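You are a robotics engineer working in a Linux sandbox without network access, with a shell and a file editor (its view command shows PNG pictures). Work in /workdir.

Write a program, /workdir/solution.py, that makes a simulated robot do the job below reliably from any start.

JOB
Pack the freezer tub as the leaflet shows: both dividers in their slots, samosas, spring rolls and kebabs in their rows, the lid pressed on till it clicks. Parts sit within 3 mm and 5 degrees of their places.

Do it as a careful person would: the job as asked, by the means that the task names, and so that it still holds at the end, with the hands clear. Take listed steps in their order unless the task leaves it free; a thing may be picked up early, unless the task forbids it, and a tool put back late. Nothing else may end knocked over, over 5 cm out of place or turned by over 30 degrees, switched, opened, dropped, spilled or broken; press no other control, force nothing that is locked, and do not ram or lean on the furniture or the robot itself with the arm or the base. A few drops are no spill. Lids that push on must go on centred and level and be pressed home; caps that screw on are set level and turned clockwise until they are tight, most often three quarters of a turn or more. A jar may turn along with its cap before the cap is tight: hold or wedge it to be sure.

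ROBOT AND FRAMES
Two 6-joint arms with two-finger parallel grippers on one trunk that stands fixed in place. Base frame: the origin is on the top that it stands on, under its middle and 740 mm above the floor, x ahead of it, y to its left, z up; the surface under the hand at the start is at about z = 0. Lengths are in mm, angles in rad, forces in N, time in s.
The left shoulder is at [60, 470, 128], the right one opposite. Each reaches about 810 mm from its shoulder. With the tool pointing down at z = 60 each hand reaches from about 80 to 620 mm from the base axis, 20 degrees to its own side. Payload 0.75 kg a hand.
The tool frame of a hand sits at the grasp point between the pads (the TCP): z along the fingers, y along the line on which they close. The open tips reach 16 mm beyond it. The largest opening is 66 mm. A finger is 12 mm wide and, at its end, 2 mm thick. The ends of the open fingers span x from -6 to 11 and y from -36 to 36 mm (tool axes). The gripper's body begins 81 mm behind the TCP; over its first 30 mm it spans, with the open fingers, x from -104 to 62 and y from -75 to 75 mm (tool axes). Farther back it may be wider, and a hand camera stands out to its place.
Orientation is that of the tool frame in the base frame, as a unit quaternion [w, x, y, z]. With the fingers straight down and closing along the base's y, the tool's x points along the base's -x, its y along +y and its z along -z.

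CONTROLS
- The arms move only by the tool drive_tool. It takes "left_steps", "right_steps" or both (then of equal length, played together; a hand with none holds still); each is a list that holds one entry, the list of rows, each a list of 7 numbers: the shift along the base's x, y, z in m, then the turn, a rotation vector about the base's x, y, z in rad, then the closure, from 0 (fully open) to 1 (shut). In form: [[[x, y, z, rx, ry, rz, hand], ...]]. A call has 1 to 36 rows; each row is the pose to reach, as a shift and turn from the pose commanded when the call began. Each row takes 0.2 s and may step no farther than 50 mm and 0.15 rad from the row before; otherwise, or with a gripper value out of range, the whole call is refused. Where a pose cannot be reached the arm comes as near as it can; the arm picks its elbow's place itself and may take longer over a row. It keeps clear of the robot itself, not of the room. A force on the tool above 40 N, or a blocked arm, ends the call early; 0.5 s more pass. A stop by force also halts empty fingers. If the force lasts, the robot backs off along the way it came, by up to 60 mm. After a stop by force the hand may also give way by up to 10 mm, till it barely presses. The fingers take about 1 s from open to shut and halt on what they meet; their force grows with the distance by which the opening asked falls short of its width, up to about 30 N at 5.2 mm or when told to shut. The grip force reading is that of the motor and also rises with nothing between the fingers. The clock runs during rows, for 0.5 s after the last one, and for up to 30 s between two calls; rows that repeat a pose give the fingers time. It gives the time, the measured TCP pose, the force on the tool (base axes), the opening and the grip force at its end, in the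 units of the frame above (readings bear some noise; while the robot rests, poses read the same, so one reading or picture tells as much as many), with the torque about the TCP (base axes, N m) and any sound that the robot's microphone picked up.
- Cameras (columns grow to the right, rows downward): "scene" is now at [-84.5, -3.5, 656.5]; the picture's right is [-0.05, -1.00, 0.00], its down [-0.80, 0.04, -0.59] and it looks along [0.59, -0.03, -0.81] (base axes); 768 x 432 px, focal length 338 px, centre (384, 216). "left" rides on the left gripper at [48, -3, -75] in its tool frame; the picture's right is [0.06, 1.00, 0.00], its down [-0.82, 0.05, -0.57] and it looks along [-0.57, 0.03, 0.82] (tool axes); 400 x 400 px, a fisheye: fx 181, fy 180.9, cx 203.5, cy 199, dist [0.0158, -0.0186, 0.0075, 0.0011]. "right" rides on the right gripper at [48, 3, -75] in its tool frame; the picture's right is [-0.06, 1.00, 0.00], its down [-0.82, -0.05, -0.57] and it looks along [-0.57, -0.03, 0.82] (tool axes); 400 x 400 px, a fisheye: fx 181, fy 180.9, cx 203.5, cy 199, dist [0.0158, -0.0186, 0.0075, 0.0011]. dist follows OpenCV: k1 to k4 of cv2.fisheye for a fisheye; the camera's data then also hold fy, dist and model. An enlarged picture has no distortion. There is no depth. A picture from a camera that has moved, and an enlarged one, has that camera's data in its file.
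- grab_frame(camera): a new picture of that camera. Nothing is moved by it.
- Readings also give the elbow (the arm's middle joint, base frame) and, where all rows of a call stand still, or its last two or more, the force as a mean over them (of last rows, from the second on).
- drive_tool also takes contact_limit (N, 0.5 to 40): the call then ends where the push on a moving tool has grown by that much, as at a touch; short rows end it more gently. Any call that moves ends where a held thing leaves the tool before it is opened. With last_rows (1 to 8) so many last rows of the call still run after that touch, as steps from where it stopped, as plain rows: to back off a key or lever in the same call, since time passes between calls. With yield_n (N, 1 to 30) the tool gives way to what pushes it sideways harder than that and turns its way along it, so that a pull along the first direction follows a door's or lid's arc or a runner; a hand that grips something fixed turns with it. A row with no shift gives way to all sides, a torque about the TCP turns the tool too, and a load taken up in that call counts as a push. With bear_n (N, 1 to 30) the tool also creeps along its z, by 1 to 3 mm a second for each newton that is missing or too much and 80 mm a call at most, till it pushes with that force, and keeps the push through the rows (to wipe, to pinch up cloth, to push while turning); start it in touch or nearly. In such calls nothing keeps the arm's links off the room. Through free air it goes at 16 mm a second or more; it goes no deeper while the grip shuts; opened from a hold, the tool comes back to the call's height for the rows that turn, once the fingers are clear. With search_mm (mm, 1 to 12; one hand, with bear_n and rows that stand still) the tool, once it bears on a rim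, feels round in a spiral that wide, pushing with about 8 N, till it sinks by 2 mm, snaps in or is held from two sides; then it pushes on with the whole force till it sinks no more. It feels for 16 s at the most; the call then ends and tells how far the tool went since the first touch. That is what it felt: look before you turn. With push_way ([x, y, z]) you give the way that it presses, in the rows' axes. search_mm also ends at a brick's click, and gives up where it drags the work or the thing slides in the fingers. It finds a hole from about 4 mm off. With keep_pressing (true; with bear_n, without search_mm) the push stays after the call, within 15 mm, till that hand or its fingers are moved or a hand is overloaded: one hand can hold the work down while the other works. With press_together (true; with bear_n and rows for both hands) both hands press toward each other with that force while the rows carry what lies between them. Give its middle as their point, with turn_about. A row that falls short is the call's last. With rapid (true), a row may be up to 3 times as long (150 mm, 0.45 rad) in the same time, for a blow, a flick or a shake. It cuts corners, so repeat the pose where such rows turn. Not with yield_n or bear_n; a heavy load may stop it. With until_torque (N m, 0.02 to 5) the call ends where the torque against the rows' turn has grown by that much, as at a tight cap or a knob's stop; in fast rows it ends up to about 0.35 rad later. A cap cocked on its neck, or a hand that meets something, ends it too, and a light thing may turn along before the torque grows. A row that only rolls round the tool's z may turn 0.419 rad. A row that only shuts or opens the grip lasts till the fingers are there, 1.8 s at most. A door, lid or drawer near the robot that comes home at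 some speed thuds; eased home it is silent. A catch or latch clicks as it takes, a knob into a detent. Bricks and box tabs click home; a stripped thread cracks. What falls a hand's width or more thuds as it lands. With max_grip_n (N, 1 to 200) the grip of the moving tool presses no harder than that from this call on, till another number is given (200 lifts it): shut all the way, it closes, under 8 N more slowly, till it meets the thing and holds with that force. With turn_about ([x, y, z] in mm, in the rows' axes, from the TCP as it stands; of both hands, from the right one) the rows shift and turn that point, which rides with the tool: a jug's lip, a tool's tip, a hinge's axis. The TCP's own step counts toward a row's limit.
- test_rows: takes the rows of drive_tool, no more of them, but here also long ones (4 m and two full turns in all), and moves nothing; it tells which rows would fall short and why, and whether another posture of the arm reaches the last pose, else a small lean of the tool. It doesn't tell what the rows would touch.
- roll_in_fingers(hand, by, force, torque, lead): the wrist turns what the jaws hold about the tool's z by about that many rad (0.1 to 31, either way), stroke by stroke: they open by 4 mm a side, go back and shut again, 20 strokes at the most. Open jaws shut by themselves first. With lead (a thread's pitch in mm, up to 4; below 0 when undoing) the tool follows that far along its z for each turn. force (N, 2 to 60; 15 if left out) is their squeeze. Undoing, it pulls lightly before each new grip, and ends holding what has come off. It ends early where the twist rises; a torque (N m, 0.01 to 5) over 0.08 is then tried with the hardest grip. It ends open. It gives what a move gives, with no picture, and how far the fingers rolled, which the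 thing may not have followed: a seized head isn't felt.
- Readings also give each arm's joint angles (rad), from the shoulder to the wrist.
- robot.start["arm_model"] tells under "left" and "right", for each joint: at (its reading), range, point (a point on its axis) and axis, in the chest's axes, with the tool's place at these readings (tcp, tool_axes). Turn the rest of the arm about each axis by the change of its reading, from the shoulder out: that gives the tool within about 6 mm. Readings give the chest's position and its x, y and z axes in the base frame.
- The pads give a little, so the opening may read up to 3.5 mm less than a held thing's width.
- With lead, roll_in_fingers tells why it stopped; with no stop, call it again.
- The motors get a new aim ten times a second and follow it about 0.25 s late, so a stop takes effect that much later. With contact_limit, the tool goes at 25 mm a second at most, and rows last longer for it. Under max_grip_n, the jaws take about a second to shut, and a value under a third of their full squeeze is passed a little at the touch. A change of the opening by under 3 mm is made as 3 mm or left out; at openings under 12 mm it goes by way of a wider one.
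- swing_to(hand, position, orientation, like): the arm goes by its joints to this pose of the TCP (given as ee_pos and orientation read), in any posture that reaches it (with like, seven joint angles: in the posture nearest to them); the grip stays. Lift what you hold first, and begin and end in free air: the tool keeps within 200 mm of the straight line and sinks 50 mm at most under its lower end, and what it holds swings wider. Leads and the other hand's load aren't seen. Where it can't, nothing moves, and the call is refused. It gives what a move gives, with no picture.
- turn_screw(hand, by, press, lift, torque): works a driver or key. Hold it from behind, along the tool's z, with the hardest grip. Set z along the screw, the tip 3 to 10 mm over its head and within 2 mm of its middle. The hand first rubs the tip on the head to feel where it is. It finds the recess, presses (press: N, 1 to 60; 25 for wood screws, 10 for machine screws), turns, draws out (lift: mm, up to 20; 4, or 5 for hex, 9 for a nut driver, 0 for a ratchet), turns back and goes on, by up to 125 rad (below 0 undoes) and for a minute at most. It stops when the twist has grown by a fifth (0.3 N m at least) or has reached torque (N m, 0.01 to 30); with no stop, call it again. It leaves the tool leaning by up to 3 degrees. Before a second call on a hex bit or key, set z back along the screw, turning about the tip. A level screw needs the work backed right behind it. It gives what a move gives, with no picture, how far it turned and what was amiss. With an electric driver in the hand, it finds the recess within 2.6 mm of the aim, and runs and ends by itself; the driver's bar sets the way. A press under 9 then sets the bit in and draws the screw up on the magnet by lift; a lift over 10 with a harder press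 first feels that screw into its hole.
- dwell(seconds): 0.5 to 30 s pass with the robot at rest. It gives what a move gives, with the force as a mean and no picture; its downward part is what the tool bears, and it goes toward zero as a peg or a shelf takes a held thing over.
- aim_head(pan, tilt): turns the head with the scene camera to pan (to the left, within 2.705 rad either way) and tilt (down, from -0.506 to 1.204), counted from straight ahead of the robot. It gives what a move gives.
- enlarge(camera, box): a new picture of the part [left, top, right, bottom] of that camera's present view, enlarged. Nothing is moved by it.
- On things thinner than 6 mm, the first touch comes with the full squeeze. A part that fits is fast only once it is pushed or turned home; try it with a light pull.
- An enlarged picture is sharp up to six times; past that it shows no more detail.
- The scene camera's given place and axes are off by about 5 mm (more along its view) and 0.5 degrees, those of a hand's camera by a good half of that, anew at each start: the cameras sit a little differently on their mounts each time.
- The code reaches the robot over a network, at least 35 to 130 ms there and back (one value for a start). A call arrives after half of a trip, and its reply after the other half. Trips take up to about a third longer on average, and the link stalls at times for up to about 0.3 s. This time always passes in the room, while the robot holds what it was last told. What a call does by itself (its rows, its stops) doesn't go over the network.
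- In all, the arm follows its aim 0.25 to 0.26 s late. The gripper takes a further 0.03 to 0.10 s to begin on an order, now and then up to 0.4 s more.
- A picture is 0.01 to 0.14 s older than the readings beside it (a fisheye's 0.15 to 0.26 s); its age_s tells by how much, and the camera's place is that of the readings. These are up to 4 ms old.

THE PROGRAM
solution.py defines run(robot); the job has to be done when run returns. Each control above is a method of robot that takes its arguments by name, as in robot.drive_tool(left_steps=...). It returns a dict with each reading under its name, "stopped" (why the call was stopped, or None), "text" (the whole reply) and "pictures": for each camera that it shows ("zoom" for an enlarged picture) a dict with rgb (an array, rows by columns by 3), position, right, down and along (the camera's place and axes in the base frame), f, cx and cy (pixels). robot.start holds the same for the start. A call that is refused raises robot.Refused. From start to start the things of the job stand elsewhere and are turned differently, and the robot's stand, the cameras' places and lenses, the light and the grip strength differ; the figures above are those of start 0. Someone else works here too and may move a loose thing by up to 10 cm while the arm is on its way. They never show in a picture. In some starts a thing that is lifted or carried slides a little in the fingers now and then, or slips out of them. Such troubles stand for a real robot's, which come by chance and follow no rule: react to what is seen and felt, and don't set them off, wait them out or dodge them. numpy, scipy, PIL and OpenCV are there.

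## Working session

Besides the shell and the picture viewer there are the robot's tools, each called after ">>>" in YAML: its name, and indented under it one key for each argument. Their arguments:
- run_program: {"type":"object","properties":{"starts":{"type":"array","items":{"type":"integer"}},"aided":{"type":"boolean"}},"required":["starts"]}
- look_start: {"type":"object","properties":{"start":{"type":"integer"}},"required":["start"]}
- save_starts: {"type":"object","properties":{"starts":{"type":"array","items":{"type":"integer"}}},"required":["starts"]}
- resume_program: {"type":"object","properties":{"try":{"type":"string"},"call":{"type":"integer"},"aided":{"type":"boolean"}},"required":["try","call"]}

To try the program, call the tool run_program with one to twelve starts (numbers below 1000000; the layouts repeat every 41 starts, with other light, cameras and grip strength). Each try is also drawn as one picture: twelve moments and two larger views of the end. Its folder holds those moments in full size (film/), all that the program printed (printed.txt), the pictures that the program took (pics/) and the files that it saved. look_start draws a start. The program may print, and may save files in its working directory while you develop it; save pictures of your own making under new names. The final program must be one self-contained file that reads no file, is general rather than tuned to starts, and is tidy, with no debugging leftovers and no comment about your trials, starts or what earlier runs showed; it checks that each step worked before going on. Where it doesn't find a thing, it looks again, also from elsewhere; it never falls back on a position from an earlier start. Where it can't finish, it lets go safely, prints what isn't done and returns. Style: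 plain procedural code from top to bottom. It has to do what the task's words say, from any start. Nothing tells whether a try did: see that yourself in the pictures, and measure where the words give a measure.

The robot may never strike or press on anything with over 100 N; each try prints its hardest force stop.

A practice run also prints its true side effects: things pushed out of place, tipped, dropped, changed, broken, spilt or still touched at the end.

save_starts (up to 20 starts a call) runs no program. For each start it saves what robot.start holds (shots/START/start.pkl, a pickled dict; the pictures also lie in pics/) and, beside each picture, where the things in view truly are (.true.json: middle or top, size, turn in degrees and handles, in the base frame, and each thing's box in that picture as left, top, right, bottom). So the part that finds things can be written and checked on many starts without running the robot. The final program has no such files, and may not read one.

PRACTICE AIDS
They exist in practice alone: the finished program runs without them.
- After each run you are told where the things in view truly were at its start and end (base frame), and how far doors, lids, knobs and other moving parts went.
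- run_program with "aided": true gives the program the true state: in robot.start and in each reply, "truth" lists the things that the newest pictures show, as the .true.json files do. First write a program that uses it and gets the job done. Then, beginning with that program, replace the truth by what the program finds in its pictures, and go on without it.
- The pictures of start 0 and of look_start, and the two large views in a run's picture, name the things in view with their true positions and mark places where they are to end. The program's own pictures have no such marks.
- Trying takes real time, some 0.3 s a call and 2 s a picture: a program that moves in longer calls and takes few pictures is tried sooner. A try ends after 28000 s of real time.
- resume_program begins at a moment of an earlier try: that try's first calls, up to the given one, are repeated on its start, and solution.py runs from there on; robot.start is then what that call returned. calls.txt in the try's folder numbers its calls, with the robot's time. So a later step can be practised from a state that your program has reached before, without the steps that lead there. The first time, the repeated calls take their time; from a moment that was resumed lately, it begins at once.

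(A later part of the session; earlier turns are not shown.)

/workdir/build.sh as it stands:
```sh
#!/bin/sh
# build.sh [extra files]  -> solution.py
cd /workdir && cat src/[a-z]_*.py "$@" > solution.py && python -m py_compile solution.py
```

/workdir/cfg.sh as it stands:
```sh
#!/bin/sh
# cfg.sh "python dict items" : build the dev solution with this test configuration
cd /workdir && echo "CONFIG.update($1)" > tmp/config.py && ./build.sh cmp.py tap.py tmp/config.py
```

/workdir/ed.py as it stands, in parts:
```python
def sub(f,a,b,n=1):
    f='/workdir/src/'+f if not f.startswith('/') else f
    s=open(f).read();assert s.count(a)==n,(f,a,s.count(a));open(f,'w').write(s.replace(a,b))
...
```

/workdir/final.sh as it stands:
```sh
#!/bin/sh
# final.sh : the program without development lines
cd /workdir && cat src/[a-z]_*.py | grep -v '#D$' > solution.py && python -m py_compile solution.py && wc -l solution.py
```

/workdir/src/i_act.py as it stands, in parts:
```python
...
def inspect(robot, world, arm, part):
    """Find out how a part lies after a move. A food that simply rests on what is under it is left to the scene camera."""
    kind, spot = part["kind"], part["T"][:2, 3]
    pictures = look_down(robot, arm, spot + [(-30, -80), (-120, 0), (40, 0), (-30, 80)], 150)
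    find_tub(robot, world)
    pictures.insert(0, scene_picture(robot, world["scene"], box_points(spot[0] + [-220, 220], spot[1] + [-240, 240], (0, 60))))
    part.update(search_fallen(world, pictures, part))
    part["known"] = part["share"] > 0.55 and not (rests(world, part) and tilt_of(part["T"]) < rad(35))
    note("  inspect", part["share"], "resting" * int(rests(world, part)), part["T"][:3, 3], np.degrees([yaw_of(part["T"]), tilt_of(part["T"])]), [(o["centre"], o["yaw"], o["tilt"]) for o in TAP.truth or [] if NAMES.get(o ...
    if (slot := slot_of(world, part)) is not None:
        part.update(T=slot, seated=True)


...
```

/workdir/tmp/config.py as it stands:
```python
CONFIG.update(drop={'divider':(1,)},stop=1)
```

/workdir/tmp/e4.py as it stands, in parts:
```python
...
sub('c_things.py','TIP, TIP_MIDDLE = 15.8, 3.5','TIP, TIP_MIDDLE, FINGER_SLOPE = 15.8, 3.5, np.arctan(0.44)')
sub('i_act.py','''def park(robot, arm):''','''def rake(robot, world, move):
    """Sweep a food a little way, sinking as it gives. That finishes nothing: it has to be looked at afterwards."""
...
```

```bash
cd /workdir && ./final.sh && cp solution.py tmp/solution_046.py && grep -nE "note\(|show\(|TAP|#D|inject|truth|open\(|pickle|CONFIG" solution.py; python - <<'E'
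import ast,builtins,re
src=open('/workdir/solution.py').read();t=ast.parse(src)
top=set()
for n in t.body:
    if isinstance(n,ast.FunctionDef): top.add(n.name)
    elif isinstance(n,ast.Assign): top|={x.id for tg in n.targets for x in ast.walk(tg) if isinstance(x,ast.Name)}
    elif isinstance(n,(ast.Import,ast.ImportFrom)): top|={(a.asname or a.name) for a in n.names}
loads={x.id for x in ast.walk(t) if isinstance(x,ast.Name) and isinstance(x.ctx,ast.Load)}
print('unused top-level:',top-loads)
for f in [n for n in t.body if isinstance(n,ast.FunctionDef)]:
    st={x.id for x in ast.walk(f) if isinstance(x,ast.Name) and isinstance(x.ctx,ast.Store)}|{a.arg for x in ast.walk(f) if isinstance(x,(ast.FunctionDef,ast.Lambda)) for a in x.args.args+([x.args.vararg] if x.args.vararg else [])+([x.args.kwarg] if x.args.kwarg else [])}|{x.name for x in ast.walk(f) if isinstance(x,(ast.FunctionDef,ast.ExceptHandler))}
    ld={x.id for x in ast.walk(f) if isinstance(x,ast.Name) and isinstance(x.ctx,ast.Load)}
    un=ld-st-top-set(dir(builtins));uu=st-ld-{'_',f.name,None}
    if un or uu: print(f.name,'undefined',un,'unused',uu)
print('longest line',max(map(len,src.splitlines())))
E
cat chk.py
```

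```text
1845 solution.py
unused top-level: {'run'}
rim_outline undefined set() unused {'M'}
inspect undefined set() unused {'kind'}
longest line 153
# true end positions against the places: lines "start | tub x y yaw | dividers | samosas | rolls | kebabs x y | lid x y z yaw"
from dev import *
for line in sys.stdin:
    f=[np.array(s.split(),float) for s in line.split('|')]
    if len(f)<7: continue
    tub=true_T({'name':'freezer tub','centre':[*f[1][:2],33],'yaw':f[1][2]});out=[]
    for name,rows in (('teal divider',f[2].reshape(-1,3)),('samosa',f[3].reshape(-1,3)),('spring roll',f[4].reshape(-1,3)),('kebab',np.c_[f[5].reshape(-1,2),np.zeros(4)]),('clear lid',f[6][None,[0,1,3]])):
        kind=NAMES.get(name,name);es=[];used=set()
        for x,y,yaw in rows:
            c=[(norm(e[:2]),abs(e[3]),n) for flip in ((0,180) if kind=='samosa' else (0,)) for n,(k,place) in enumerate(PLACES) if k==kind
               for e in [place_error(kind,place,inv(tub)@true_T({'name':name,'centre':[x,y,0],'yaw':yaw,'tilt':flip}))]]
            es.append(min(c));used.add(min(c)[2])
        assert len(used)==len(rows)
        out.append('%s %.1f mm %.0f deg'%(kind[:6],max(e[0] for e in es),max(e[1] for e in es)))
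    print(int(f[0][0]),' | '.join(out),'lid z',f[6][2])
```

```bash
cd /workdir && python - <<'E'
from ed import *
sub('i_act.py','''    kind, spot = part["kind"], part["T"][:2, 3]
''','''    spot = part["T"][:2, 3]
''')
sub('i_act.py','''o["name"]) == kind and norm''','''o["name"]) == part["kind"] and norm''')
E
./final.sh && cp solution.py tmp/solution_046.py && sed -n '/^def inspect/,/^def transfer/p' solution.py && python -c "import solution"
```

```text
1845 solution.py
def inspect(robot, world, arm, part):
    """Find out how a part lies after a move. A food that simply rests on what is under it is left to the scene camera."""
    spot = part["T"][:2, 3]
    pictures = look_down(robot, arm, spot + [(-30, -80), (-120, 0), (40, 0), (-30, 80)], 150)
    find_tub(robot, world)
    pictures.insert(0, scene_picture(robot, world["scene"], box_points(spot[0] + [-220, 220], spot[1] + [-240, 240], (0, 60))))
    part.update(search_fallen(world, pictures, part))
    part["known"] = part["share"] > 0.55 and not (rests(world, part) and tilt_of(part["T"]) < rad(35))
    if (slot := slot_of(world, part)) is not None:
        part.update(T=slot, seated=True)


def transfer(robot, world, move):
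```

>>> run_program:
  starts: [20,21,22,23,24,25,26,27,28,29]

```text
start 20: the program ran to its end; ended at 1391 s after 766 calls; force stops 0; side effects: none; picture: runs/046_start20/film.png
truly, at the start (base frame, mm): freezer tub middle [402.0, -8.0, 33.0], turned -90.0 degrees; teal divider middle [245.0, -8.0, 38.0], turned -90.0 degrees; teal divider middle [205.0, -8.0, 38.0], turned -90.0 degrees; samosa middle [194.0, 181.0, 23.0], turned -108.0 degrees; samosa middle [353.0, 273.0, 23.0], turned -102.0 degrees; samosa middle [453.0, 276.0, 23.0], turned -86.0 degrees; spring roll middle [478.0, 384.0, 24.0], turned 173.0 degrees; spring roll middle [365.0, 380.0, 24.0], turned -94.0 degrees; spring roll middle [295.0, 380.0, 24.0], turned -88.0 degrees; spring roll middle [220.0, 475.0, 12.0], turned 1.0 degrees; kebab middle [465.0, 187.0, 21.0], turned -90.0 degrees; kebab middle [400.0, 175.0, 21.0], turned -11.0 degrees; kebab middle [260.0, 283.0, 21.0], turned -126.0 degrees; kebab middle [130.0, 318.0, 9.0], turned 107.0 degrees; clear lid middle [350.0, -300.0, 27.0], turned 0.0 degrees; yellow napkin middle [386.0, -594.0, 18.0], its own corners [[355.0, -617.0, 1.0], [272.0, -558.0, 13.0], [461.0, -622.0, 18.0], [483.0, -660.0, 1.0]], 20% lying open
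truly, at the end (base frame, mm): freezer tub middle [391.0, -38.0, 33.0], turned -90.0 degrees; teal divider middle [392.0, -93.0, 34.0], turned -180.0 degrees; teal divider middle [391.0, 11.0, 34.0], turned 0.0 degrees; samosa middle [460.0, 46.0, 27.0], turned 151.0 degrees; samosa middle [387.0, 46.0, 27.0], turned 151.0 degrees; samosa middle [327.0, 54.0, 27.0], turned -90.0 degrees; spring roll middle [472.0, -41.0, 28.0], turned 91.0 degrees; spring roll middle [365.0, -42.0, 28.0], turned -90.0 degrees; spring roll middle [418.0, -40.0, 28.0], turned -90.0 degrees; spring roll middle [311.0, -42.0, 28.0], turned 90.0 degrees; kebab middle [366.0, -132.0, 25.0], turned 150.0 degrees; kebab middle [472.0, -132.0, 25.0], turned 63.0 degrees; kebab middle [310.0, -132.0, 25.0], turned -51.0 degrees; kebab middle [418.0, -132.0, 25.0], turned -59.0 degrees; clear lid middle [391.0, -38.0, 61.0], turned 90.0 degrees; yellow napkin middle [386.0, -594.0, 18.0], its own corners [[355.0, -617.0, 1.0], [272.0, -558.0, 13.0], [461.0, -622.0, 18.0], [483.0, -660.0, 1.0]], 20% lying open
The tub is packed and closed.

start 21: the program ran to its end; ended at 2324 s after 1413 calls; force stops 0; side effects: none; picture: runs/046_start21/film.png
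truly, at the start (base frame, mm): freezer tub middle [402.0, -8.0, 33.0], turned -90.0 degrees; teal divider middle [245.0, -8.0, 38.0], turned -90.0 degrees; teal divider middle [205.0, -8.0, 38.0], turned -90.0 degrees; samosa middle [253.0, 276.0, 23.0], turned -82.0 degrees; samosa middle [405.0, 266.0, 23.0], turned 153.0 degrees; samosa middle [539.0, 404.0, 13.0], turned -121.0 degrees; spring roll middle [418.0, 416.0, 24.0], turned 107.0 degrees; spring roll middle [365.0, 380.0, 24.0], turned -94.0 degrees; spring roll middle [107.0, 177.0, 12.0], turned -45.0 degrees; spring roll middle [137.0, 322.0, 12.0], turned 109.0 degrees; kebab middle [496.0, 201.0, 21.0], turned -37.0 degrees; kebab middle [367.0, 164.0, 21.0], turned -98.0 degrees; kebab middle [131.0, 251.0, 9.0], turned 79.0 degrees; kebab middle [207.0, 203.0, 21.0], turned -12.0 degrees; clear lid middle [353.0, -352.0, 27.0], turned 100.0 degrees; yellow napkin middle [386.0, -594.0, 18.0], its own corners [[355.0, -617.0, 1.0], [272.0, -558.0, 13.0], [461.0, -622.0, 18.0], [483.0, -660.0, 1.0]], 20% lying open
truly, at the end (base frame, mm): freezer tub middle [400.0, -6.0, 33.0], turned -91.0 degrees; teal divider middle [400.0, -62.0, 34.0], turned 179.0 degrees; teal divider middle [400.0, 43.0, 34.0], turned 179.0 degrees; samosa middle [479.0, 84.0, 27.0], turned -91.0 degrees; samosa middle [397.0, 79.0, 27.0], turned 150.0 degrees; samosa middle [325.0, 93.0, 27.0], turned 29.0 degrees; spring roll middle [427.0, -10.0, 28.0], turned 89.0 degrees; spring roll middle [373.0, -11.0, 28.0], turned -91.0 degrees; spring roll middle [481.0, -9.0, 28.0], turned -90.0 degrees; spring roll middle [318.0, -7.0, 28.0], turned 89.0 degrees; kebab middle [319.0, -99.0, 25.0], turned -41.0 degrees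; kebab middle [373.0, -101.0, 25.0], turned -129.0 degrees; kebab middle [479.0, -102.0, 25.0], turned 153.0 degrees; kebab middle [426.0, -101.0, 25.0], turned -56.0 degrees; clear lid middle [400.0, -6.0, 61.0], turned 89.0 degrees; yellow napkin middle [386.0, -594.0, 18.0], its own corners [[355.0, -617.0, 1.0], [272.0, -558.0, 13.0], [461.0, -622.0, 18.0], [483.0, -660.0, 1.0]], 20% lying open
The tub is packed and closed.

start 22: the program ran to its end; ended at 1314 s after 793 calls; force stops 0; side effects: none; picture: runs/046_start22/film.png
truly, at the start (base frame, mm): freezer tub middle [402.0, -108.0, 33.0], turned -90.0 degrees; teal divider middle [245.0, -108.0, 38.0], turned -90.0 degrees; teal divider middle [205.0, -108.0, 38.0], turned -90.0 degrees; samosa middle [194.0, 75.0, 23.0], turned -134.0 degrees; samosa middle [353.0, 173.0, 23.0], turned -102.0 degrees; samosa middle [496.0, 184.0, 23.0], turned 119.0 degrees; spring roll middle [568.0, 292.0, 12.0], turned -78.0 degrees; spring roll middle [457.0, 287.0, 24.0], turned 49.0 degrees; spring roll middle [108.0, 86.0, 12.0], turned 89.0 degrees; spring roll middle [192.0, 335.0, 22.0], turned 113.0 degrees; kebab middle [496.0, 100.0, 21.0], turned 7.0 degrees; kebab middle [385.0, 87.0, 21.0], turned -20.0 degrees; kebab middle [108.0, -26.0, 9.0], turned -45.0 degrees; kebab middle [128.0, 229.0, 9.0], turned 124.0 degrees; clear lid middle [354.0, -440.0, 27.0], turned -174.0 degrees; yellow napkin middle [386.0, -694.0, 18.0], its own corners [[355.0, -717.0, 1.0], [272.0, -658.0, 13.0], [461.0, -722.0, 18.0], [483.0, -760.0, 1.0]], 20% lying open
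truly, at the end (base frame, mm): freezer tub middle [403.0, -108.0, 33.0], turned -90.0 degrees; teal divider middle [403.0, -164.0, 34.0], turned 180.0 degrees; teal divider middle [404.0, -59.0, 34.0], turned 180.0 degrees; samosa middle [485.0, -17.0, 27.0], turned -90.0 degrees; samosa middle [327.0, -23.0, 27.0], turned 150.0 degrees; samosa middle [401.0, -23.0, 27.0], turned 150.0 degrees; spring roll middle [377.0, -110.0, 28.0], turned -90.0 degrees; spring roll middle [431.0, -111.0, 28.0], turned -90.0 degrees; spring roll middle [484.0, -111.0, 28.0], turned -91.0 degrees; spring roll middle [322.0, -111.0, 28.0], turned -90.0 degrees; kebab middle [322.0, -201.0, 25.0], turned -53.0 degrees; kebab middle [430.0, -203.0, 25.0], turned 9.0 degrees; kebab middle [483.0, -204.0, 25.0], turned 105.0 degrees; kebab middle [377.0, -203.0, 25.0], turned -26.0 degrees; clear lid middle [403.0, -108.0, 61.0], turned -90.0 degrees; yellow napkin middle [386.0, -694.0, 18.0], its own corners [[355.0, -717.0, 1.0], [272.0, -658.0, 13.0], [461.0, -722.0, 18.0], [483.0, -760.0, 1.0]], 20% lying open
The tub is packed and closed.

start 23: the program ran to its end; ended at 1487 s after 845 calls; force stops 0; side effects: none; picture: runs/046_start23/film.png
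truly, at the start (base frame, mm): freezer tub middle [402.0, -108.0, 33.0], turned -90.0 degrees; teal divider middle [245.0, -108.0, 38.0], turned -90.0 degrees; teal divider middle [205.0, -108.0, 38.0], turned -90.0 degrees; samosa middle [233.0, 115.0, 23.0], turned -177.0 degrees; samosa middle [353.0, 173.0, 23.0], turned -102.0 degrees; samosa middle [490.0, 167.0, 23.0], turned -177.0 degrees; spring roll middle [501.0, 264.0, 24.0], turned 124.0 degrees; spring roll middle [387.0, 317.0, 24.0], turned -51.0 degrees; spring roll middle [260.0, 302.0, 24.0], turned -102.0 degrees; spring roll middle [168.0, 268.0, 21.0], turned -4.0 degrees; kebab middle [466.0, 66.0, 21.0], turned 14.0 degrees; kebab middle [385.0, 87.0, 21.0], turned -20.0 degrees; kebab middle [129.0, 206.0, 9.0], turned 132.0 degrees; kebab middle [214.0, 44.0, 21.0], turned 37.0 degrees; clear lid middle [350.0, -400.0, 27.0], turned 0.0 degrees; yellow napkin middle [386.0, -694.0, 18.0], its own corners [[355.0, -717.0, 1.0], [272.0, -658.0, 13.0], [461.0, -722.0, 18.0], [483.0, -760.0, 1.0]], 20% lying open
truly, at the end (base frame, mm): freezer tub middle [403.0, -108.0, 33.0], turned -90.0 degrees; teal divider middle [404.0, -163.0, 34.0], turned 180.0 degrees; teal divider middle [403.0, -58.0, 34.0], turned 180.0 degrees; samosa middle [327.0, -22.0, 27.0], turned 150.0 degrees; samosa middle [485.0, -17.0, 27.0], turned -90.0 degrees; samosa middle [400.0, -24.0, 27.0], turned 150.0 degrees; spring roll middle [484.0, -110.0, 28.0], turned -90.0 degrees; spring roll middle [430.0, -112.0, 28.0], turned -90.0 degrees; spring roll middle [376.0, -109.0, 28.0], turned -90.0 degrees; spring roll middle [323.0, -112.0, 28.0], turned -90.0 degrees; kebab middle [322.0, -202.0, 25.0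], turned -15.0 degrees; kebab middle [430.0, -203.0, 25.0], turned 10.0 degrees; kebab middle [377.0, -203.0, 25.0], turned -93.0 degrees; kebab middle [484.0, -203.0, 25.0], turned 37.0 degrees; clear lid middle [403.0, -108.0, 61.0], turned 90.0 degrees; yellow napkin middle [386.0, -694.0, 18.0], its own corners [[355.0, -717.0, 1.0], [272.0, -658.0, 13.0], [461.0, -722.0, 18.0], [483.0, -760.0, 1.0]], 20% lying open
The tub is packed and closed.

start 24: the program ran to its end; ended at 950 s after 547 calls; force stops 0; side effects: none; picture: runs/046_start24/film.png
truly, at the start (base frame, mm): freezer tub middle [402.0, -8.0, 33.0], turned -90.0 degrees; teal divider middle [245.0, -8.0, 38.0], turned -90.0 degrees; teal divider middle [205.0, -8.0, 38.0], turned -90.0 degrees; samosa middle [274.0, 183.0, 23.0], turned -23.0 degrees; samosa middle [381.0, 273.0, 23.0], turned -142.0 degrees; samosa middle [499.0, 288.0, 23.0], turned 59.0 degrees; spring roll middle [434.0, 408.0, 24.0], turned 58.0 degrees; spring roll middle [365.0, 380.0, 24.0], turned -94.0 degrees; spring roll middle [303.0, 426.0, 24.0], turned 101.0 degrees; spring roll middle [232.0, 333.0, 24.0], turned 85.0 degrees; kebab middle [465.0, 187.0, 21.0], turned -90.0 degrees; kebab middle [396.0, 167.0, 21.0], turned -165.0 degrees; kebab middle [147.0, 104.0, 9.0], turned 22.0 degrees; kebab middle [154.0, 314.0, 9.0], turned -58.0 degrees; clear lid middle [350.0, -300.0, 27.0], turned 0.0 degrees; yellow napkin middle [386.0, -594.0, 18.0], its own corners [[355.0, -617.0, 1.0], [272.0, -558.0, 13.0], [461.0, -622.0, 18.0], [483.0, -660.0, 1.0]], 20% lying open
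truly, at the end (base frame, mm): freezer tub middle [400.0, -6.0, 33.0], turned -90.0 degrees; teal divider middle [401.0, -63.0, 34.0], turned 180.0 degrees; teal divider middle [401.0, 42.0, 34.0], turned 0.0 degrees; samosa middle [480.0, 84.0, 27.0], turned -90.0 degrees; samosa middle [397.0, 78.0, 27.0], turned 150.0 degrees; samosa middle [325.0, 93.0, 27.0], turned 30.0 degrees; spring roll middle [481.0, -9.0, 28.0], turned -90.0 degrees; spring roll middle [375.0, -9.0, 28.0], turned -90.0 degrees; spring roll middle [427.0, -9.0, 28.0], turned 90.0 degrees; spring roll middle [319.0, -9.0, 28.0], turned 90.0 degrees; kebab middle [373.0, -101.0, 25.0], turned 165.0 degrees; kebab middle [319.0, -100.0, 25.0], turned -90.0 degrees; kebab middle [480.0, -101.0, 25.0], turned -143.0 degrees; kebab middle [427.0, -101.0, 25.0], turned 166.0 degrees; clear lid middle [400.0, -6.0, 61.0], turned 90.0 degrees; yellow napkin middle [386.0, -594.0, 18.0], its own corners [[355.0, -617.0, 1.0], [272.0, -558.0, 13.0], [461.0, -622.0, 18.0], [483.0, -660.0, 1.0]], 20% lying open
The tub is packed and closed.

start 25: the program ran to its end; ended at 1037 s after 611 calls; force stops 0; side effects: none; picture: runs/046_start25/film.png
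truly, at the start (base frame, mm): freezer tub middle [402.0, -108.0, 33.0], turned -90.0 degrees; teal divider middle [245.0, -108.0, 38.0], turned -90.0 degrees; teal divider middle [205.0, -108.0, 38.0], turned -90.0 degrees; samosa middle [170.0, 291.0, 19.0], turned -146.0 degrees; samosa middle [363.0, 293.0, 23.0], turned -54.0 degrees; samosa middle [505.0, 318.0, 23.0], turned 67.0 degrees; spring roll middle [435.0, 280.0, 24.0], turned -87.0 degrees; spring roll middle [433.0, 182.0, 24.0], turned -57.0 degrees; spring roll middle [251.0, 317.0, 24.0], turned 105.0 degrees; spring roll middle [108.0, 26.0, 12.0], turned 113.0 degrees; kebab middle [465.0, 87.0, 21.0], turned -90.0 degrees; kebab middle [385.0, 87.0, 21.0], turned -20.0 degrees; kebab middle [156.0, 140.0, 9.0], turned -67.0 degrees; kebab middle [216.0, 209.0, 21.0], turned -88.0 degrees; clear lid middle [313.0, -423.0, 27.0], turned -90.0 degrees; yellow napkin middle [386.0, -694.0, 18.0], its own corners [[355.0, -717.0, 1.0], [272.0, -658.0, 13.0], [461.0, -722.0, 18.0], [483.0, -760.0, 1.0]], 20% lying open
truly, at the end (base frame, mm): freezer tub middle [402.0, -108.0, 33.0], turned -90.0 degrees; teal divider middle [403.0, -163.0, 34.0], turned 180.0 degrees; teal divider middle [403.0, -59.0, 34.0], turned 180.0 degrees; samosa middle [339.0, -17.0, 27.0], turned -90.0 degrees; samosa middle [410.0, -17.0, 27.0], turned -89.0 degrees; samosa middle [471.0, -10.0, 27.0], turned 28.0 degrees; spring roll middle [321.0, -111.0, 28.0], turned -90.0 degrees; spring roll middle [375.0, -111.0, 28.0], turned -89.0 degrees; spring roll middle [430.0, -111.0, 28.0], turned -90.0 degrees; spring roll middle [484.0, -112.0, 28.0], turned -90.0 degrees; kebab middle [376.0, -203.0, 25.0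], turned -61.0 degrees; kebab middle [428.0, -203.0, 25.0], turned 10.0 degrees; kebab middle [482.0, -202.0, 25.0], turned -143.0 degrees; kebab middle [321.0, -202.0, 25.0], turned -12.0 degrees; clear lid middle [402.0, -108.0, 61.0], turned -90.0 degrees; yellow napkin middle [386.0, -694.0, 18.0], its own corners [[355.0, -717.0, 1.0], [272.0, -658.0, 13.0], [461.0, -722.0, 18.0], [483.0, -760.0, 1.0]], 20% lying open
The tub is packed and closed.

start 26: the program ran to its end; ended at 1142 s after 657 calls; force stops 0; side effects: none; picture: runs/046_start26/film.png
truly, at the start (base frame, mm): freezer tub middle [402.0, -108.0, 33.0], turned -90.0 degrees; teal divider middle [245.0, -108.0, 38.0], turned -90.0 degrees; teal divider middle [205.0, -108.0, 38.0], turned -90.0 degrees; samosa middle [157.0, 245.0, 11.0], turned -126.0 degrees; samosa middle [350.0, 175.0, 23.0], turned 91.0 degrees; samosa middle [504.0, 251.0, 23.0], turned 159.0 degrees; spring roll middle [425.0, 253.0, 24.0], turned -67.0 degrees; spring roll middle [365.0, 280.0, 24.0], turned -94.0 degrees; spring roll middle [250.0, 326.0, 24.0], turned 18.0 degrees; spring roll middle [107.0, 86.0, 12.0], turned 111.0 degrees; kebab middle [471.0, 76.0, 21.0], turned 8.0 degrees; kebab middle [346.0, 82.0, 21.0], turned -5.0 degrees; kebab middle [258.0, 191.0, 21.0], turned 150.0 degrees; kebab middle [135.0, -48.0, 9.0], turned -141.0 degrees; clear lid middle [350.0, -400.0, 27.0], turned 0.0 degrees; yellow napkin middle [386.0, -694.0, 18.0], its own corners [[355.0, -717.0, 1.0], [272.0, -658.0, 13.0], [461.0, -722.0, 18.0], [483.0, -760.0, 1.0]], 20% lying open
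truly, at the end (base frame, mm): freezer tub middle [404.0, -106.0, 33.0], turned -90.0 degrees; teal divider middle [404.0, -162.0, 34.0], turned -180.0 degrees; teal divider middle [404.0, -57.0, 34.0], turned -180.0 degrees; samosa middle [329.0, -23.0, 27.0], turned 150.0 degrees; samosa middle [399.0, -9.0, 27.0], turned 30.0 degrees; samosa middle [472.0, -23.0, 27.0], turned 151.0 degrees; spring roll middle [377.0, -108.0, 28.0], turned -90.0 degrees; spring roll middle [322.0, -110.0, 28.0], turned -90.0 degrees; spring roll middle [430.0, -111.0, 28.0], turned 90.0 degrees; spring roll middle [485.0, -110.0, 28.0], turned -90.0 degrees; kebab middle [323.0, -200.0, 25.0], turned -50.0 degrees; kebab middle [430.0, -201.0, 25.0], turned -34.0 degrees; kebab middle [377.0, -202.0, 25.0], turned 167.0 degrees; kebab middle [483.0, -201.0, 25.0], turned -140.0 degrees; clear lid middle [404.0, -106.0, 61.0], turned 90.0 degrees; yellow napkin middle [386.0, -694.0, 18.0], its own corners [[355.0, -717.0, 1.0], [272.0, -658.0, 13.0], [461.0, -722.0, 18.0], [483.0, -760.0, 1.0]], 20% lying open
The tub is packed and closed.

start 27: the program ran to its end; ended at 1066 s after 619 calls; force stops 0; side effects: none; picture: runs/046_start27/film.png
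truly, at the start (base frame, mm): freezer tub middle [402.0, -108.0, 33.0], turned -90.0 degrees; teal divider middle [245.0, -108.0, 38.0], turned -90.0 degrees; teal divider middle [205.0, -108.0, 38.0], turned -90.0 degrees; samosa middle [191.0, 135.0, 23.0], turned 162.0 degrees; samosa middle [371.0, 256.0, 23.0], turned 113.0 degrees; samosa middle [385.0, 171.0, 23.0], turned -166.0 degrees; spring roll middle [466.0, 312.0, 24.0], turned -119.0 degrees; spring roll middle [545.0, 198.0, 19.0], turned -170.0 degrees; spring roll middle [300.0, 160.0, 24.0], turned -78.0 degrees; spring roll middle [137.0, -44.0, 12.0], turned -55.0 degrees; kebab middle [485.0, 89.0, 21.0], turned -130.0 degrees; kebab middle [415.0, 93.0, 21.0], turned 61.0 degrees; kebab middle [298.0, 78.0, 21.0], turned -173.0 degrees; kebab middle [201.0, 313.0, 21.0], turned -17.0 degrees; clear lid middle [350.0, -400.0, 27.0], turned 0.0 degrees; yellow napkin middle [386.0, -694.0, 18.0], its own corners [[355.0, -717.0, 1.0], [272.0, -658.0, 13.0], [461.0, -722.0, 18.0], [483.0, -760.0, 1.0]], 20% lying open
truly, at the end (base frame, mm): freezer tub middle [402.0, -108.0, 33.0], turned -90.0 degrees; teal divider middle [403.0, -164.0, 34.0], turned -180.0 degrees; teal divider middle [402.0, -59.0, 34.0], turned -180.0 degrees; samosa middle [471.0, -23.0, 27.0], turned 151.0 degrees; samosa middle [326.0, -10.0, 27.0], turned 31.0 degrees; samosa middle [398.0, -24.0, 27.0], turned 150.0 degrees; spring roll middle [376.0, -111.0, 28.0], turned 90.0 degrees; spring roll middle [322.0, -113.0, 28.0], turned 90.0 degrees; spring roll middle [428.0, -113.0, 28.0], turned -89.0 degrees; spring roll middle [484.0, -112.0, 28.0], turned 90.0 degrees; kebab middle [322.0, -203.0, 25.0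], turned 169.0 degrees; kebab middle [430.0, -203.0, 25.0], turned 90.0 degrees; kebab middle [483.0, -202.0, 25.0], turned 127.0 degrees; kebab middle [376.0, -204.0, 25.0], turned 117.0 degrees; clear lid middle [402.0, -108.0, 61.0], turned 90.0 degrees; yellow napkin middle [386.0, -694.0, 18.0], its own corners [[355.0, -717.0, 1.0], [272.0, -658.0, 13.0], [461.0, -722.0, 18.0], [483.0, -760.0, 1.0]], 20% lying open
The tub is packed and closed.

start 28: the program ran to its end; ended at 1284 s after 726 calls; force stops 0; side effects: none; picture: runs/046_start28/film.png
truly, at the start (base frame, mm): freezer tub middle [402.0, -108.0, 33.0], turned -90.0 degrees; teal divider middle [245.0, -108.0, 38.0], turned -90.0 degrees; teal divider middle [205.0, -108.0, 38.0], turned -90.0 degrees; samosa middle [141.0, 270.0, 11.0], turned 137.0 degrees; samosa middle [353.0, 173.0, 23.0], turned -102.0 degrees; samosa middle [459.0, 229.0, 23.0], turned -174.0 degrees; spring roll middle [506.0, 319.0, 24.0], turned -112.0 degrees; spring roll middle [427.0, 317.0, 24.0], turned 41.0 degrees; spring roll middle [295.0, 280.0, 24.0], turned -88.0 degrees; spring roll middle [236.0, 196.0, 24.0], turned -72.0 degrees; kebab middle [497.0, 110.0, 21.0], turned 116.0 degrees; kebab middle [385.0, 87.0, 21.0], turned -20.0 degrees; kebab middle [131.0, 89.0, 9.0], turned 134.0 degrees; kebab middle [116.0, 11.0, 9.0], turned -55.0 degrees; clear lid middle [318.0, -447.0, 27.0], turned -180.0 degrees; teal t-shirt middle [495.0, 556.0, 28.0], its own corners (two of the hem, then the upper outer ends) [[558.0, 538.0, 2.0], [529.0, 625.0, 2.0], [499.0, 652.0, 1.0], [539.0, 474.0, 1.0]], the middle of its top edge [395.0, 577.0, 2.0], 20% lying open
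truly, at the end (base frame, mm): freezer tub middle [403.0, -107.0, 33.0], turned -90.0 degrees; teal divider middle [404.0, -163.0, 34.0], turned 180.0 degrees; teal divider middle [404.0, -58.0, 34.0], turned 180.0 degrees; samosa middle [399.0, -8.0, 27.0], turned 29.0 degrees; samosa middle [328.0, -22.0, 27.0], turned 151.0 degrees; samosa middle [472.0, -24.0, 27.0], turned 151.0 degrees; spring roll middle [429.0, -112.0, 28.0], turned 90.0 degrees; spring roll middle [375.0, -109.0, 28.0], turned -90.0 degrees; spring roll middle [322.0, -110.0, 28.0], turned -90.0 degrees; spring roll middle [484.0, -111.0, 28.0], turned -90.0 degrees; kebab middle [322.0, -201.0, 25.0], turned -110.0 degrees; kebab middle [377.0, -202.0, 25.0], turned -51.0 degrees; kebab middle [429.0, -202.0, 25.0], turned -166.0 degrees; kebab middle [483.0, -201.0, 25.0], turned -55.0 degrees; clear lid middle [403.0, -107.0, 61.0], turned -90.0 degrees; yellow napkin middle [386.0, -694.0, 18.0], its own corners [[355.0, -717.0, 1.0], [272.0, -658.0, 13.0], [461.0, -722.0, 18.0], [483.0, -760.0, 1.0]], 20% lying open
The tub is packed and closed.

start 29: the program ran to its end; ended at 1107 s after 649 calls; force stops 0; side effects: none; picture: runs/046_start29/film.png
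truly, at the start (base frame, mm): freezer tub middle [402.0, -108.0, 33.0], turned -90.0 degrees; teal divider middle [245.0, -108.0, 38.0], turned -90.0 degrees; teal divider middle [205.0, -108.0, 38.0], turned -90.0 degrees; samosa middle [113.0, -40.0, 11.0], turned -110.0 degrees; samosa middle [353.0, 173.0, 23.0], turned -102.0 degrees; samosa middle [538.0, 189.0, 13.0], turned -169.0 degrees; spring roll middle [370.0, 291.0, 24.0], turned 98.0 degrees; spring roll middle [507.0, 284.0, 24.0], turned 142.0 degrees; spring roll middle [129.0, 121.0, 12.0], turned 94.0 degrees; spring roll middle [130.0, 256.0, 12.0], turned -29.0 degrees; kebab middle [486.0, 81.0, 21.0], turned 113.0 degrees; kebab middle [392.0, 76.0, 21.0], turned -165.0 degrees; kebab middle [268.0, 109.0, 21.0], turned -89.0 degrees; kebab middle [187.0, 64.0, 21.0], turned 99.0 degrees; clear lid middle [350.0, -400.0, 27.0], turned 0.0 degrees; yellow napkin middle [386.0, -694.0, 18.0], its own corners [[355.0, -717.0, 1.0], [272.0, -658.0, 13.0], [461.0, -722.0, 18.0], [483.0, -760.0, 1.0]], 20% lying open
truly, at the end (base frame, mm): freezer tub middle [401.0, -108.0, 33.0], turned -89.0 degrees; teal divider middle [402.0, -164.0, 34.0], turned -180.0 degrees; teal divider middle [401.0, -59.0, 34.0], turned -179.0 degrees; samosa middle [469.0, -22.0, 27.0], turned 151.0 degrees; samosa middle [408.0, -17.0, 27.0], turned -89.0 degrees; samosa middle [325.0, -25.0, 27.0], turned 151.0 degrees; spring roll middle [374.0, -111.0, 28.0], turned 90.0 degrees; spring roll middle [428.0, -110.0, 28.0], turned 91.0 degrees; spring roll middle [483.0, -111.0, 28.0], turned -89.0 degrees; spring roll middle [320.0, -111.0, 28.0], turned 90.0 degrees; kebab middle [321.0, -203.0, 25.0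], turned 55.0 degrees; kebab middle [376.0, -204.0, 25.0], turned -15.0 degrees; kebab middle [430.0, -203.0, 25.0], turned -73.0 degrees; kebab middle [482.0, -202.0, 25.0], turned 100.0 degrees; clear lid middle [401.0, -108.0, 61.0], turned 91.0 degrees; yellow napkin middle [386.0, -694.0, 18.0], its own corners [[355.0, -717.0, 1.0], [272.0, -658.0, 13.0], [461.0, -722.0, 18.0], [483.0, -760.0, 1.0]], 20% lying open
The tub is packed and closed.
```

```bash
cd /workdir && cmp solution.py tmp/solution_046.py && cmp solution.py runs/046_start20/solution.py && echo same && python chk.py <<'E'
20|391 -38 -90|392 -93 -180 391 11 0|460 46 151 387 46 151 327 54 -90|472 -41 91 365 -42 -90 418 -40 -90 311 -42 90|366 -132 472 -132 310 -132 418 -132|391 -38 61 90
21|400 -6 -91|400 -62 179 400 43 179|479 84 -91 397 79 150 325 93 29|427 -10 89 373 -11 -91 481 -9 -90 318 -7 89|319 -99 373 -101 479 -102 426 -101|400 -6 61 89
22|403 -108 -90|403 -164 180 404 -59 180|485 -17 -90 327 -23 150 401 -23 150|377 -110 -90 431 -111 -90 484 -111 -91 322 -111 -90|322 -201 430 -203 483 -204 377 -203|403 -108 61 -90
23|403 -108 -90|404 -163 180 403 -58 180|327 -22 150 485 -17 -90 400 -24 150|484 -110 -90 430 -112 -90 376 -109 -90 323 -112 -90|322 -202 430 -203 377 -203 484 -203|403 -108 61 90
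24|400 -6 -90|401 -63 180 401 42 0|480 84 -90 397 78 150 325 93 30|481 -9 -90 375 -9 -90 427 -9 90 319 -9 90|373 -101 319 -100 480 -101 427 -101|400 -6 61 90
25|402 -108 -90|403 -163 180 403 -59 180|339 -17 -90 410 -17 -89 471 -10 28|321 -111 -90 375 -111 -89 430 -111 -90 484 -112 -90|376 -203 428 -203 482 -202 321 -202|402 -108 61 -90
26|404 -106 -90|404 -162 -180 404 -57 -180|329 -23 150 399 -9 30 472 -23 151|377 -108 -90 322 -110 -90 430 -111 90 485 -110 -90|323 -200 430 -201 377 -202 483 -201|404 -106 61 90
27|402 -108 -90|403 -164 -180 402 -59 -180|471 -23 151 326 -10 31 398 -24 150|376 -111 90 322 -113 90 428 -113 -89 484 -112 90|322 -203 430 -203 483 -202 376 -204|402 -108 61 90
28|403 -107 -90|404 -163 180 404 -58 180|399 -8 29 328 -22 151 472 -24 151|429 -112 90 375 -109 -90 322 -110 -90 484 -111 -90|322 -201 377 -202 429 -202 483 -201|403 -107 61 -90
29|401 -108 -89|402 -164 -180 401 -59 -179|469 -22 151 408 -17 -89 325 -25 151|374 -111 90 428 -110 91 483 -111 -89 320 -111 90|321 -203 376 -204 430 -203 482 -202|401 -108 61 91
E
head -c 900 runs/046_start21/calls.txt; echo; for s in 20 21 22 23 24 25 26 27 28 29; do echo "$s: left-tool $(grep -c 'left the tool' runs/046_start$s/calls.txt) thud $(grep -ci 'thud' runs/046_start$s/calls.txt) snap $(grep -ciE 'snap|click' runs/046_start$s/calls.txt) stopped $(grep -ci 'stopped' runs/046_start$s/calls.txt) refused $(grep -ci 'refus' runs/046_start$s/calls.txt)"; done
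```

```text
same
20 divide 1.4 mm 0 deg | samosa 1.0 mm 1 deg | spring 1.5 mm 1 deg | kebab 2.2 mm 0 deg | lid 0.0 mm 0 deg lid z 61.0
21 divide 1.0 mm 0 deg | samosa 2.8 mm 1 deg | spring 2.0 mm 1 deg | kebab 1.8 mm 0 deg | lid 0.0 mm 0 deg lid z 61.0
22 divide 1.0 mm 0 deg | samosa 1.9 mm 0 deg | spring 1.8 mm 1 deg | kebab 1.8 mm 0 deg | lid 0.0 mm 0 deg lid z 61.0
23 divide 1.4 mm 0 deg | samosa 1.9 mm 0 deg | spring 2.5 mm 0 deg | kebab 1.0 mm 0 deg | lid 0.0 mm 0 deg lid z 61.0
24 divide 1.4 mm 0 deg | samosa 1.3 mm 0 deg | spring 2.1 mm 0 deg | kebab 1.0 mm 0 deg | lid 0.0 mm 0 deg lid z 61.0
25 divide 1.4 mm 0 deg | samosa 0.8 mm 2 deg | spring 1.1 mm 1 deg | kebab 1.3 mm 0 deg | lid 0.0 mm 0 deg lid z 61.0
26 divide 0.0 mm 0 deg | samosa 1.6 mm 1 deg | spring 1.8 mm 0 deg | kebab 2.0 mm 0 deg | lid 0.0 mm 0 deg lid z 61.0
27 divide 1.0 mm 0 deg | samosa 1.1 mm 1 deg | spring 1.8 mm 1 deg | kebab 1.6 mm 0 deg | lid 0.0 mm 0 deg lid z 61.0
28 divide 1.0 mm 0 deg | samosa 1.2 mm 1 deg | spring 1.8 mm 0 deg | kebab 1.3 mm 0 deg | lid 0.0 mm 0 deg lid z 61.0
29 divide 0.9 mm 1 deg | samosa 1.3 mm 0 deg | spring 1.9 mm 1 deg | kebab 1.8 mm 0 deg | lid 0.0 mm 0 deg lid z 61.0
1 1.7 s swing_to
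2 1.8 s grab_frame
3 1.9 s enlarge
4 3.1 s swing_to
5 3.2 s grab_frame
6 3.4 s enlarge
7 4.6 s aim_head
8 4.7 s grab_frame
9 4.8 s enlarge
10 5.0 s enlarge
11 6.3 s enlarge
12 11.0 s drive_tool
13 12.3 s drive_tool
14 14.1 s drive_tool
15 14.2 s enlarge
16 16.0 s drive_tool
17 16.1 s enlarge
18 16.3 s grab_frame
19 18.5 s drive_tool
20 18.6 s grab_frame
21 22.4 s drive_tool
22 22.5 s grab_frame
23 27.2 s drive_tool
24 28.6 s drive_tool
25 28.7 s grab_frame
26 32.6 s drive_tool
27 32.7 s grab_frame
28 37.3 s drive_tool
29 37.4 s grab_frame
30 42.0 s drive_tool
31 46.5 s drive_tool
32 46.6 s grab_frame
33 51.2 s drive_tool
34 52.0 s drive_tool
35 52.1 s grab_frame
36 57.0 s drive_tool
37 58.6 s drive_tool
38 58.7 s grab_frame
39 63.3 s drive_tool
40 65.3 s drive_tool
41 65.4 s enlarge
42 72.3 s drive_tool
43 73.6 s drive_tool
44 75.4 s drive_tool
45 75.5 s enlarge
46 77.3 
20: left-tool 0 thud 0 snap 0 stopped 0 refused 0
21: left-tool 0 thud 0 snap 0 stopped 0 refused 0
22: left-tool 0 thud 0 snap 0 stopped 0 refused 0
23: left-tool 0 thud 0 snap 0 stopped 0 refused 0
24: left-tool 0 thud 0 snap 0 stopped 0 refused 0
25: left-tool 0 thud 0 snap 0 stopped 0 refused 0
26: left-tool 0 thud 0 snap 0 stopped 0 refused 0
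27: left-tool 0 thud 0 snap 0 stopped 0 refused 0
28: left-tool 0 thud 0 snap 0 stopped 0 refused 0
29: left-tool 0 thud 0 snap 0 stopped 0 refused 0
```

View /workdir/runs/046_start21/film.png

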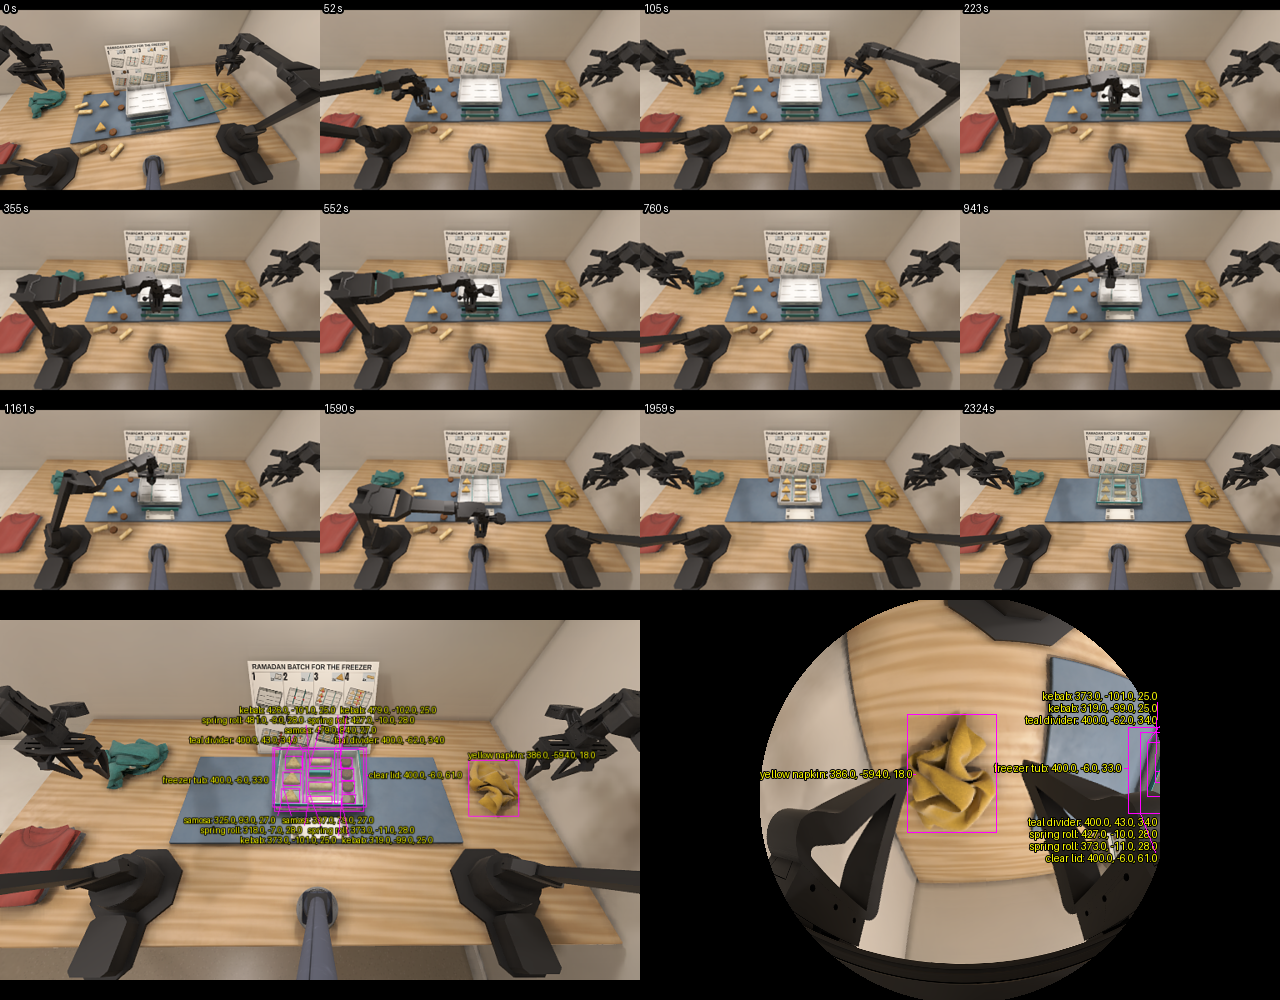

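```bash
cd /workdir && ./cfg.sh "drop={},stop=1" && python -m py_compile solution.py
```

```text
(no output)
```

>>> run_program:
  starts: [21]
  aided: true

```text
start 21: the program ran to its end; ended at 1130 s after 743 calls; force stops 0; side effects: none; picture: runs/047_start21/film.png
truly, at the start (base frame, mm): freezer tub middle [402.0, -8.0, 33.0], turned -90.0 degrees; teal divider middle [245.0, -8.0, 38.0], turned -90.0 degrees; teal divider middle [205.0, -8.0, 38.0], turned -90.0 degrees; samosa middle [253.0, 276.0, 23.0], turned -82.0 degrees; samosa middle [405.0, 266.0, 23.0], turned 153.0 degrees; samosa middle [539.0, 404.0, 13.0], turned -121.0 degrees; spring roll middle [418.0, 416.0, 24.0], turned 107.0 degrees; spring roll middle [365.0, 380.0, 24.0], turned -94.0 degrees; spring roll middle [107.0, 177.0, 12.0], turned -45.0 degrees; spring roll middle [137.0, 322.0, 12.0], turned 109.0 degrees; kebab middle [496.0, 201.0, 21.0], turned -37.0 degrees; kebab middle [367.0, 164.0, 21.0], turned -98.0 degrees; kebab middle [131.0, 251.0, 9.0], turned 79.0 degrees; kebab middle [207.0, 203.0, 21.0], turned -12.0 degrees; clear lid middle [353.0, -352.0, 27.0], turned 100.0 degrees; yellow napkin middle [386.0, -594.0, 18.0], its own corners [[355.0, -617.0, 1.0], [272.0, -558.0, 13.0], [461.0, -622.0, 18.0], [483.0, -660.0, 1.0]], 20% lying open
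truly, at the end (base frame, mm): freezer tub middle [402.0, -8.0, 33.0], turned -90.0 degrees; teal divider middle [245.0, -8.0, 38.0], turned -90.0 degrees; teal divider middle [205.0, -8.0, 38.0], turned -90.0 degrees; samosa middle [253.0, 276.0, 23.0], turned -82.0 degrees; samosa middle [405.0, 266.0, 23.0], turned 153.0 degrees; samosa middle [539.0, 404.0, 13.0], turned -121.0 degrees; spring roll middle [418.0, 416.0, 24.0], turned 107.0 degrees; spring roll middle [365.0, 380.0, 24.0], turned -94.0 degrees; spring roll middle [107.0, 177.0, 12.0], turned -45.0 degrees; spring roll middle [137.0, 322.0, 12.0], turned 109.0 degrees; kebab middle [496.0, 201.0, 21.0], turned -37.0 degrees; kebab middle [367.0, 164.0, 21.0], turned -98.0 degrees; kebab middle [131.0, 251.0, 9.0], turned 79.0 degrees; kebab middle [207.0, 203.0, 21.0], turned -12.0 degrees; clear lid middle [353.0, -352.0, 27.0], turned 100.0 degrees; yellow napkin middle [386.0, -594.0, 18.0], its own corners [[355.0, -617.0, 1.0], [272.0, -558.0, 13.0], [461.0, -622.0, 18.0], [483.0, -660.0, 1.0]], 20% lying open
tries 180000000000000 worst (408.9, 5) (90.0, 1)
Not done: divider, divider, samosa, samosa, samosa, spring roll, spring roll, spring roll, spring roll, kebab, kebab, kebab, kebab, lid
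calls 744 pics 299 cpu 31
```

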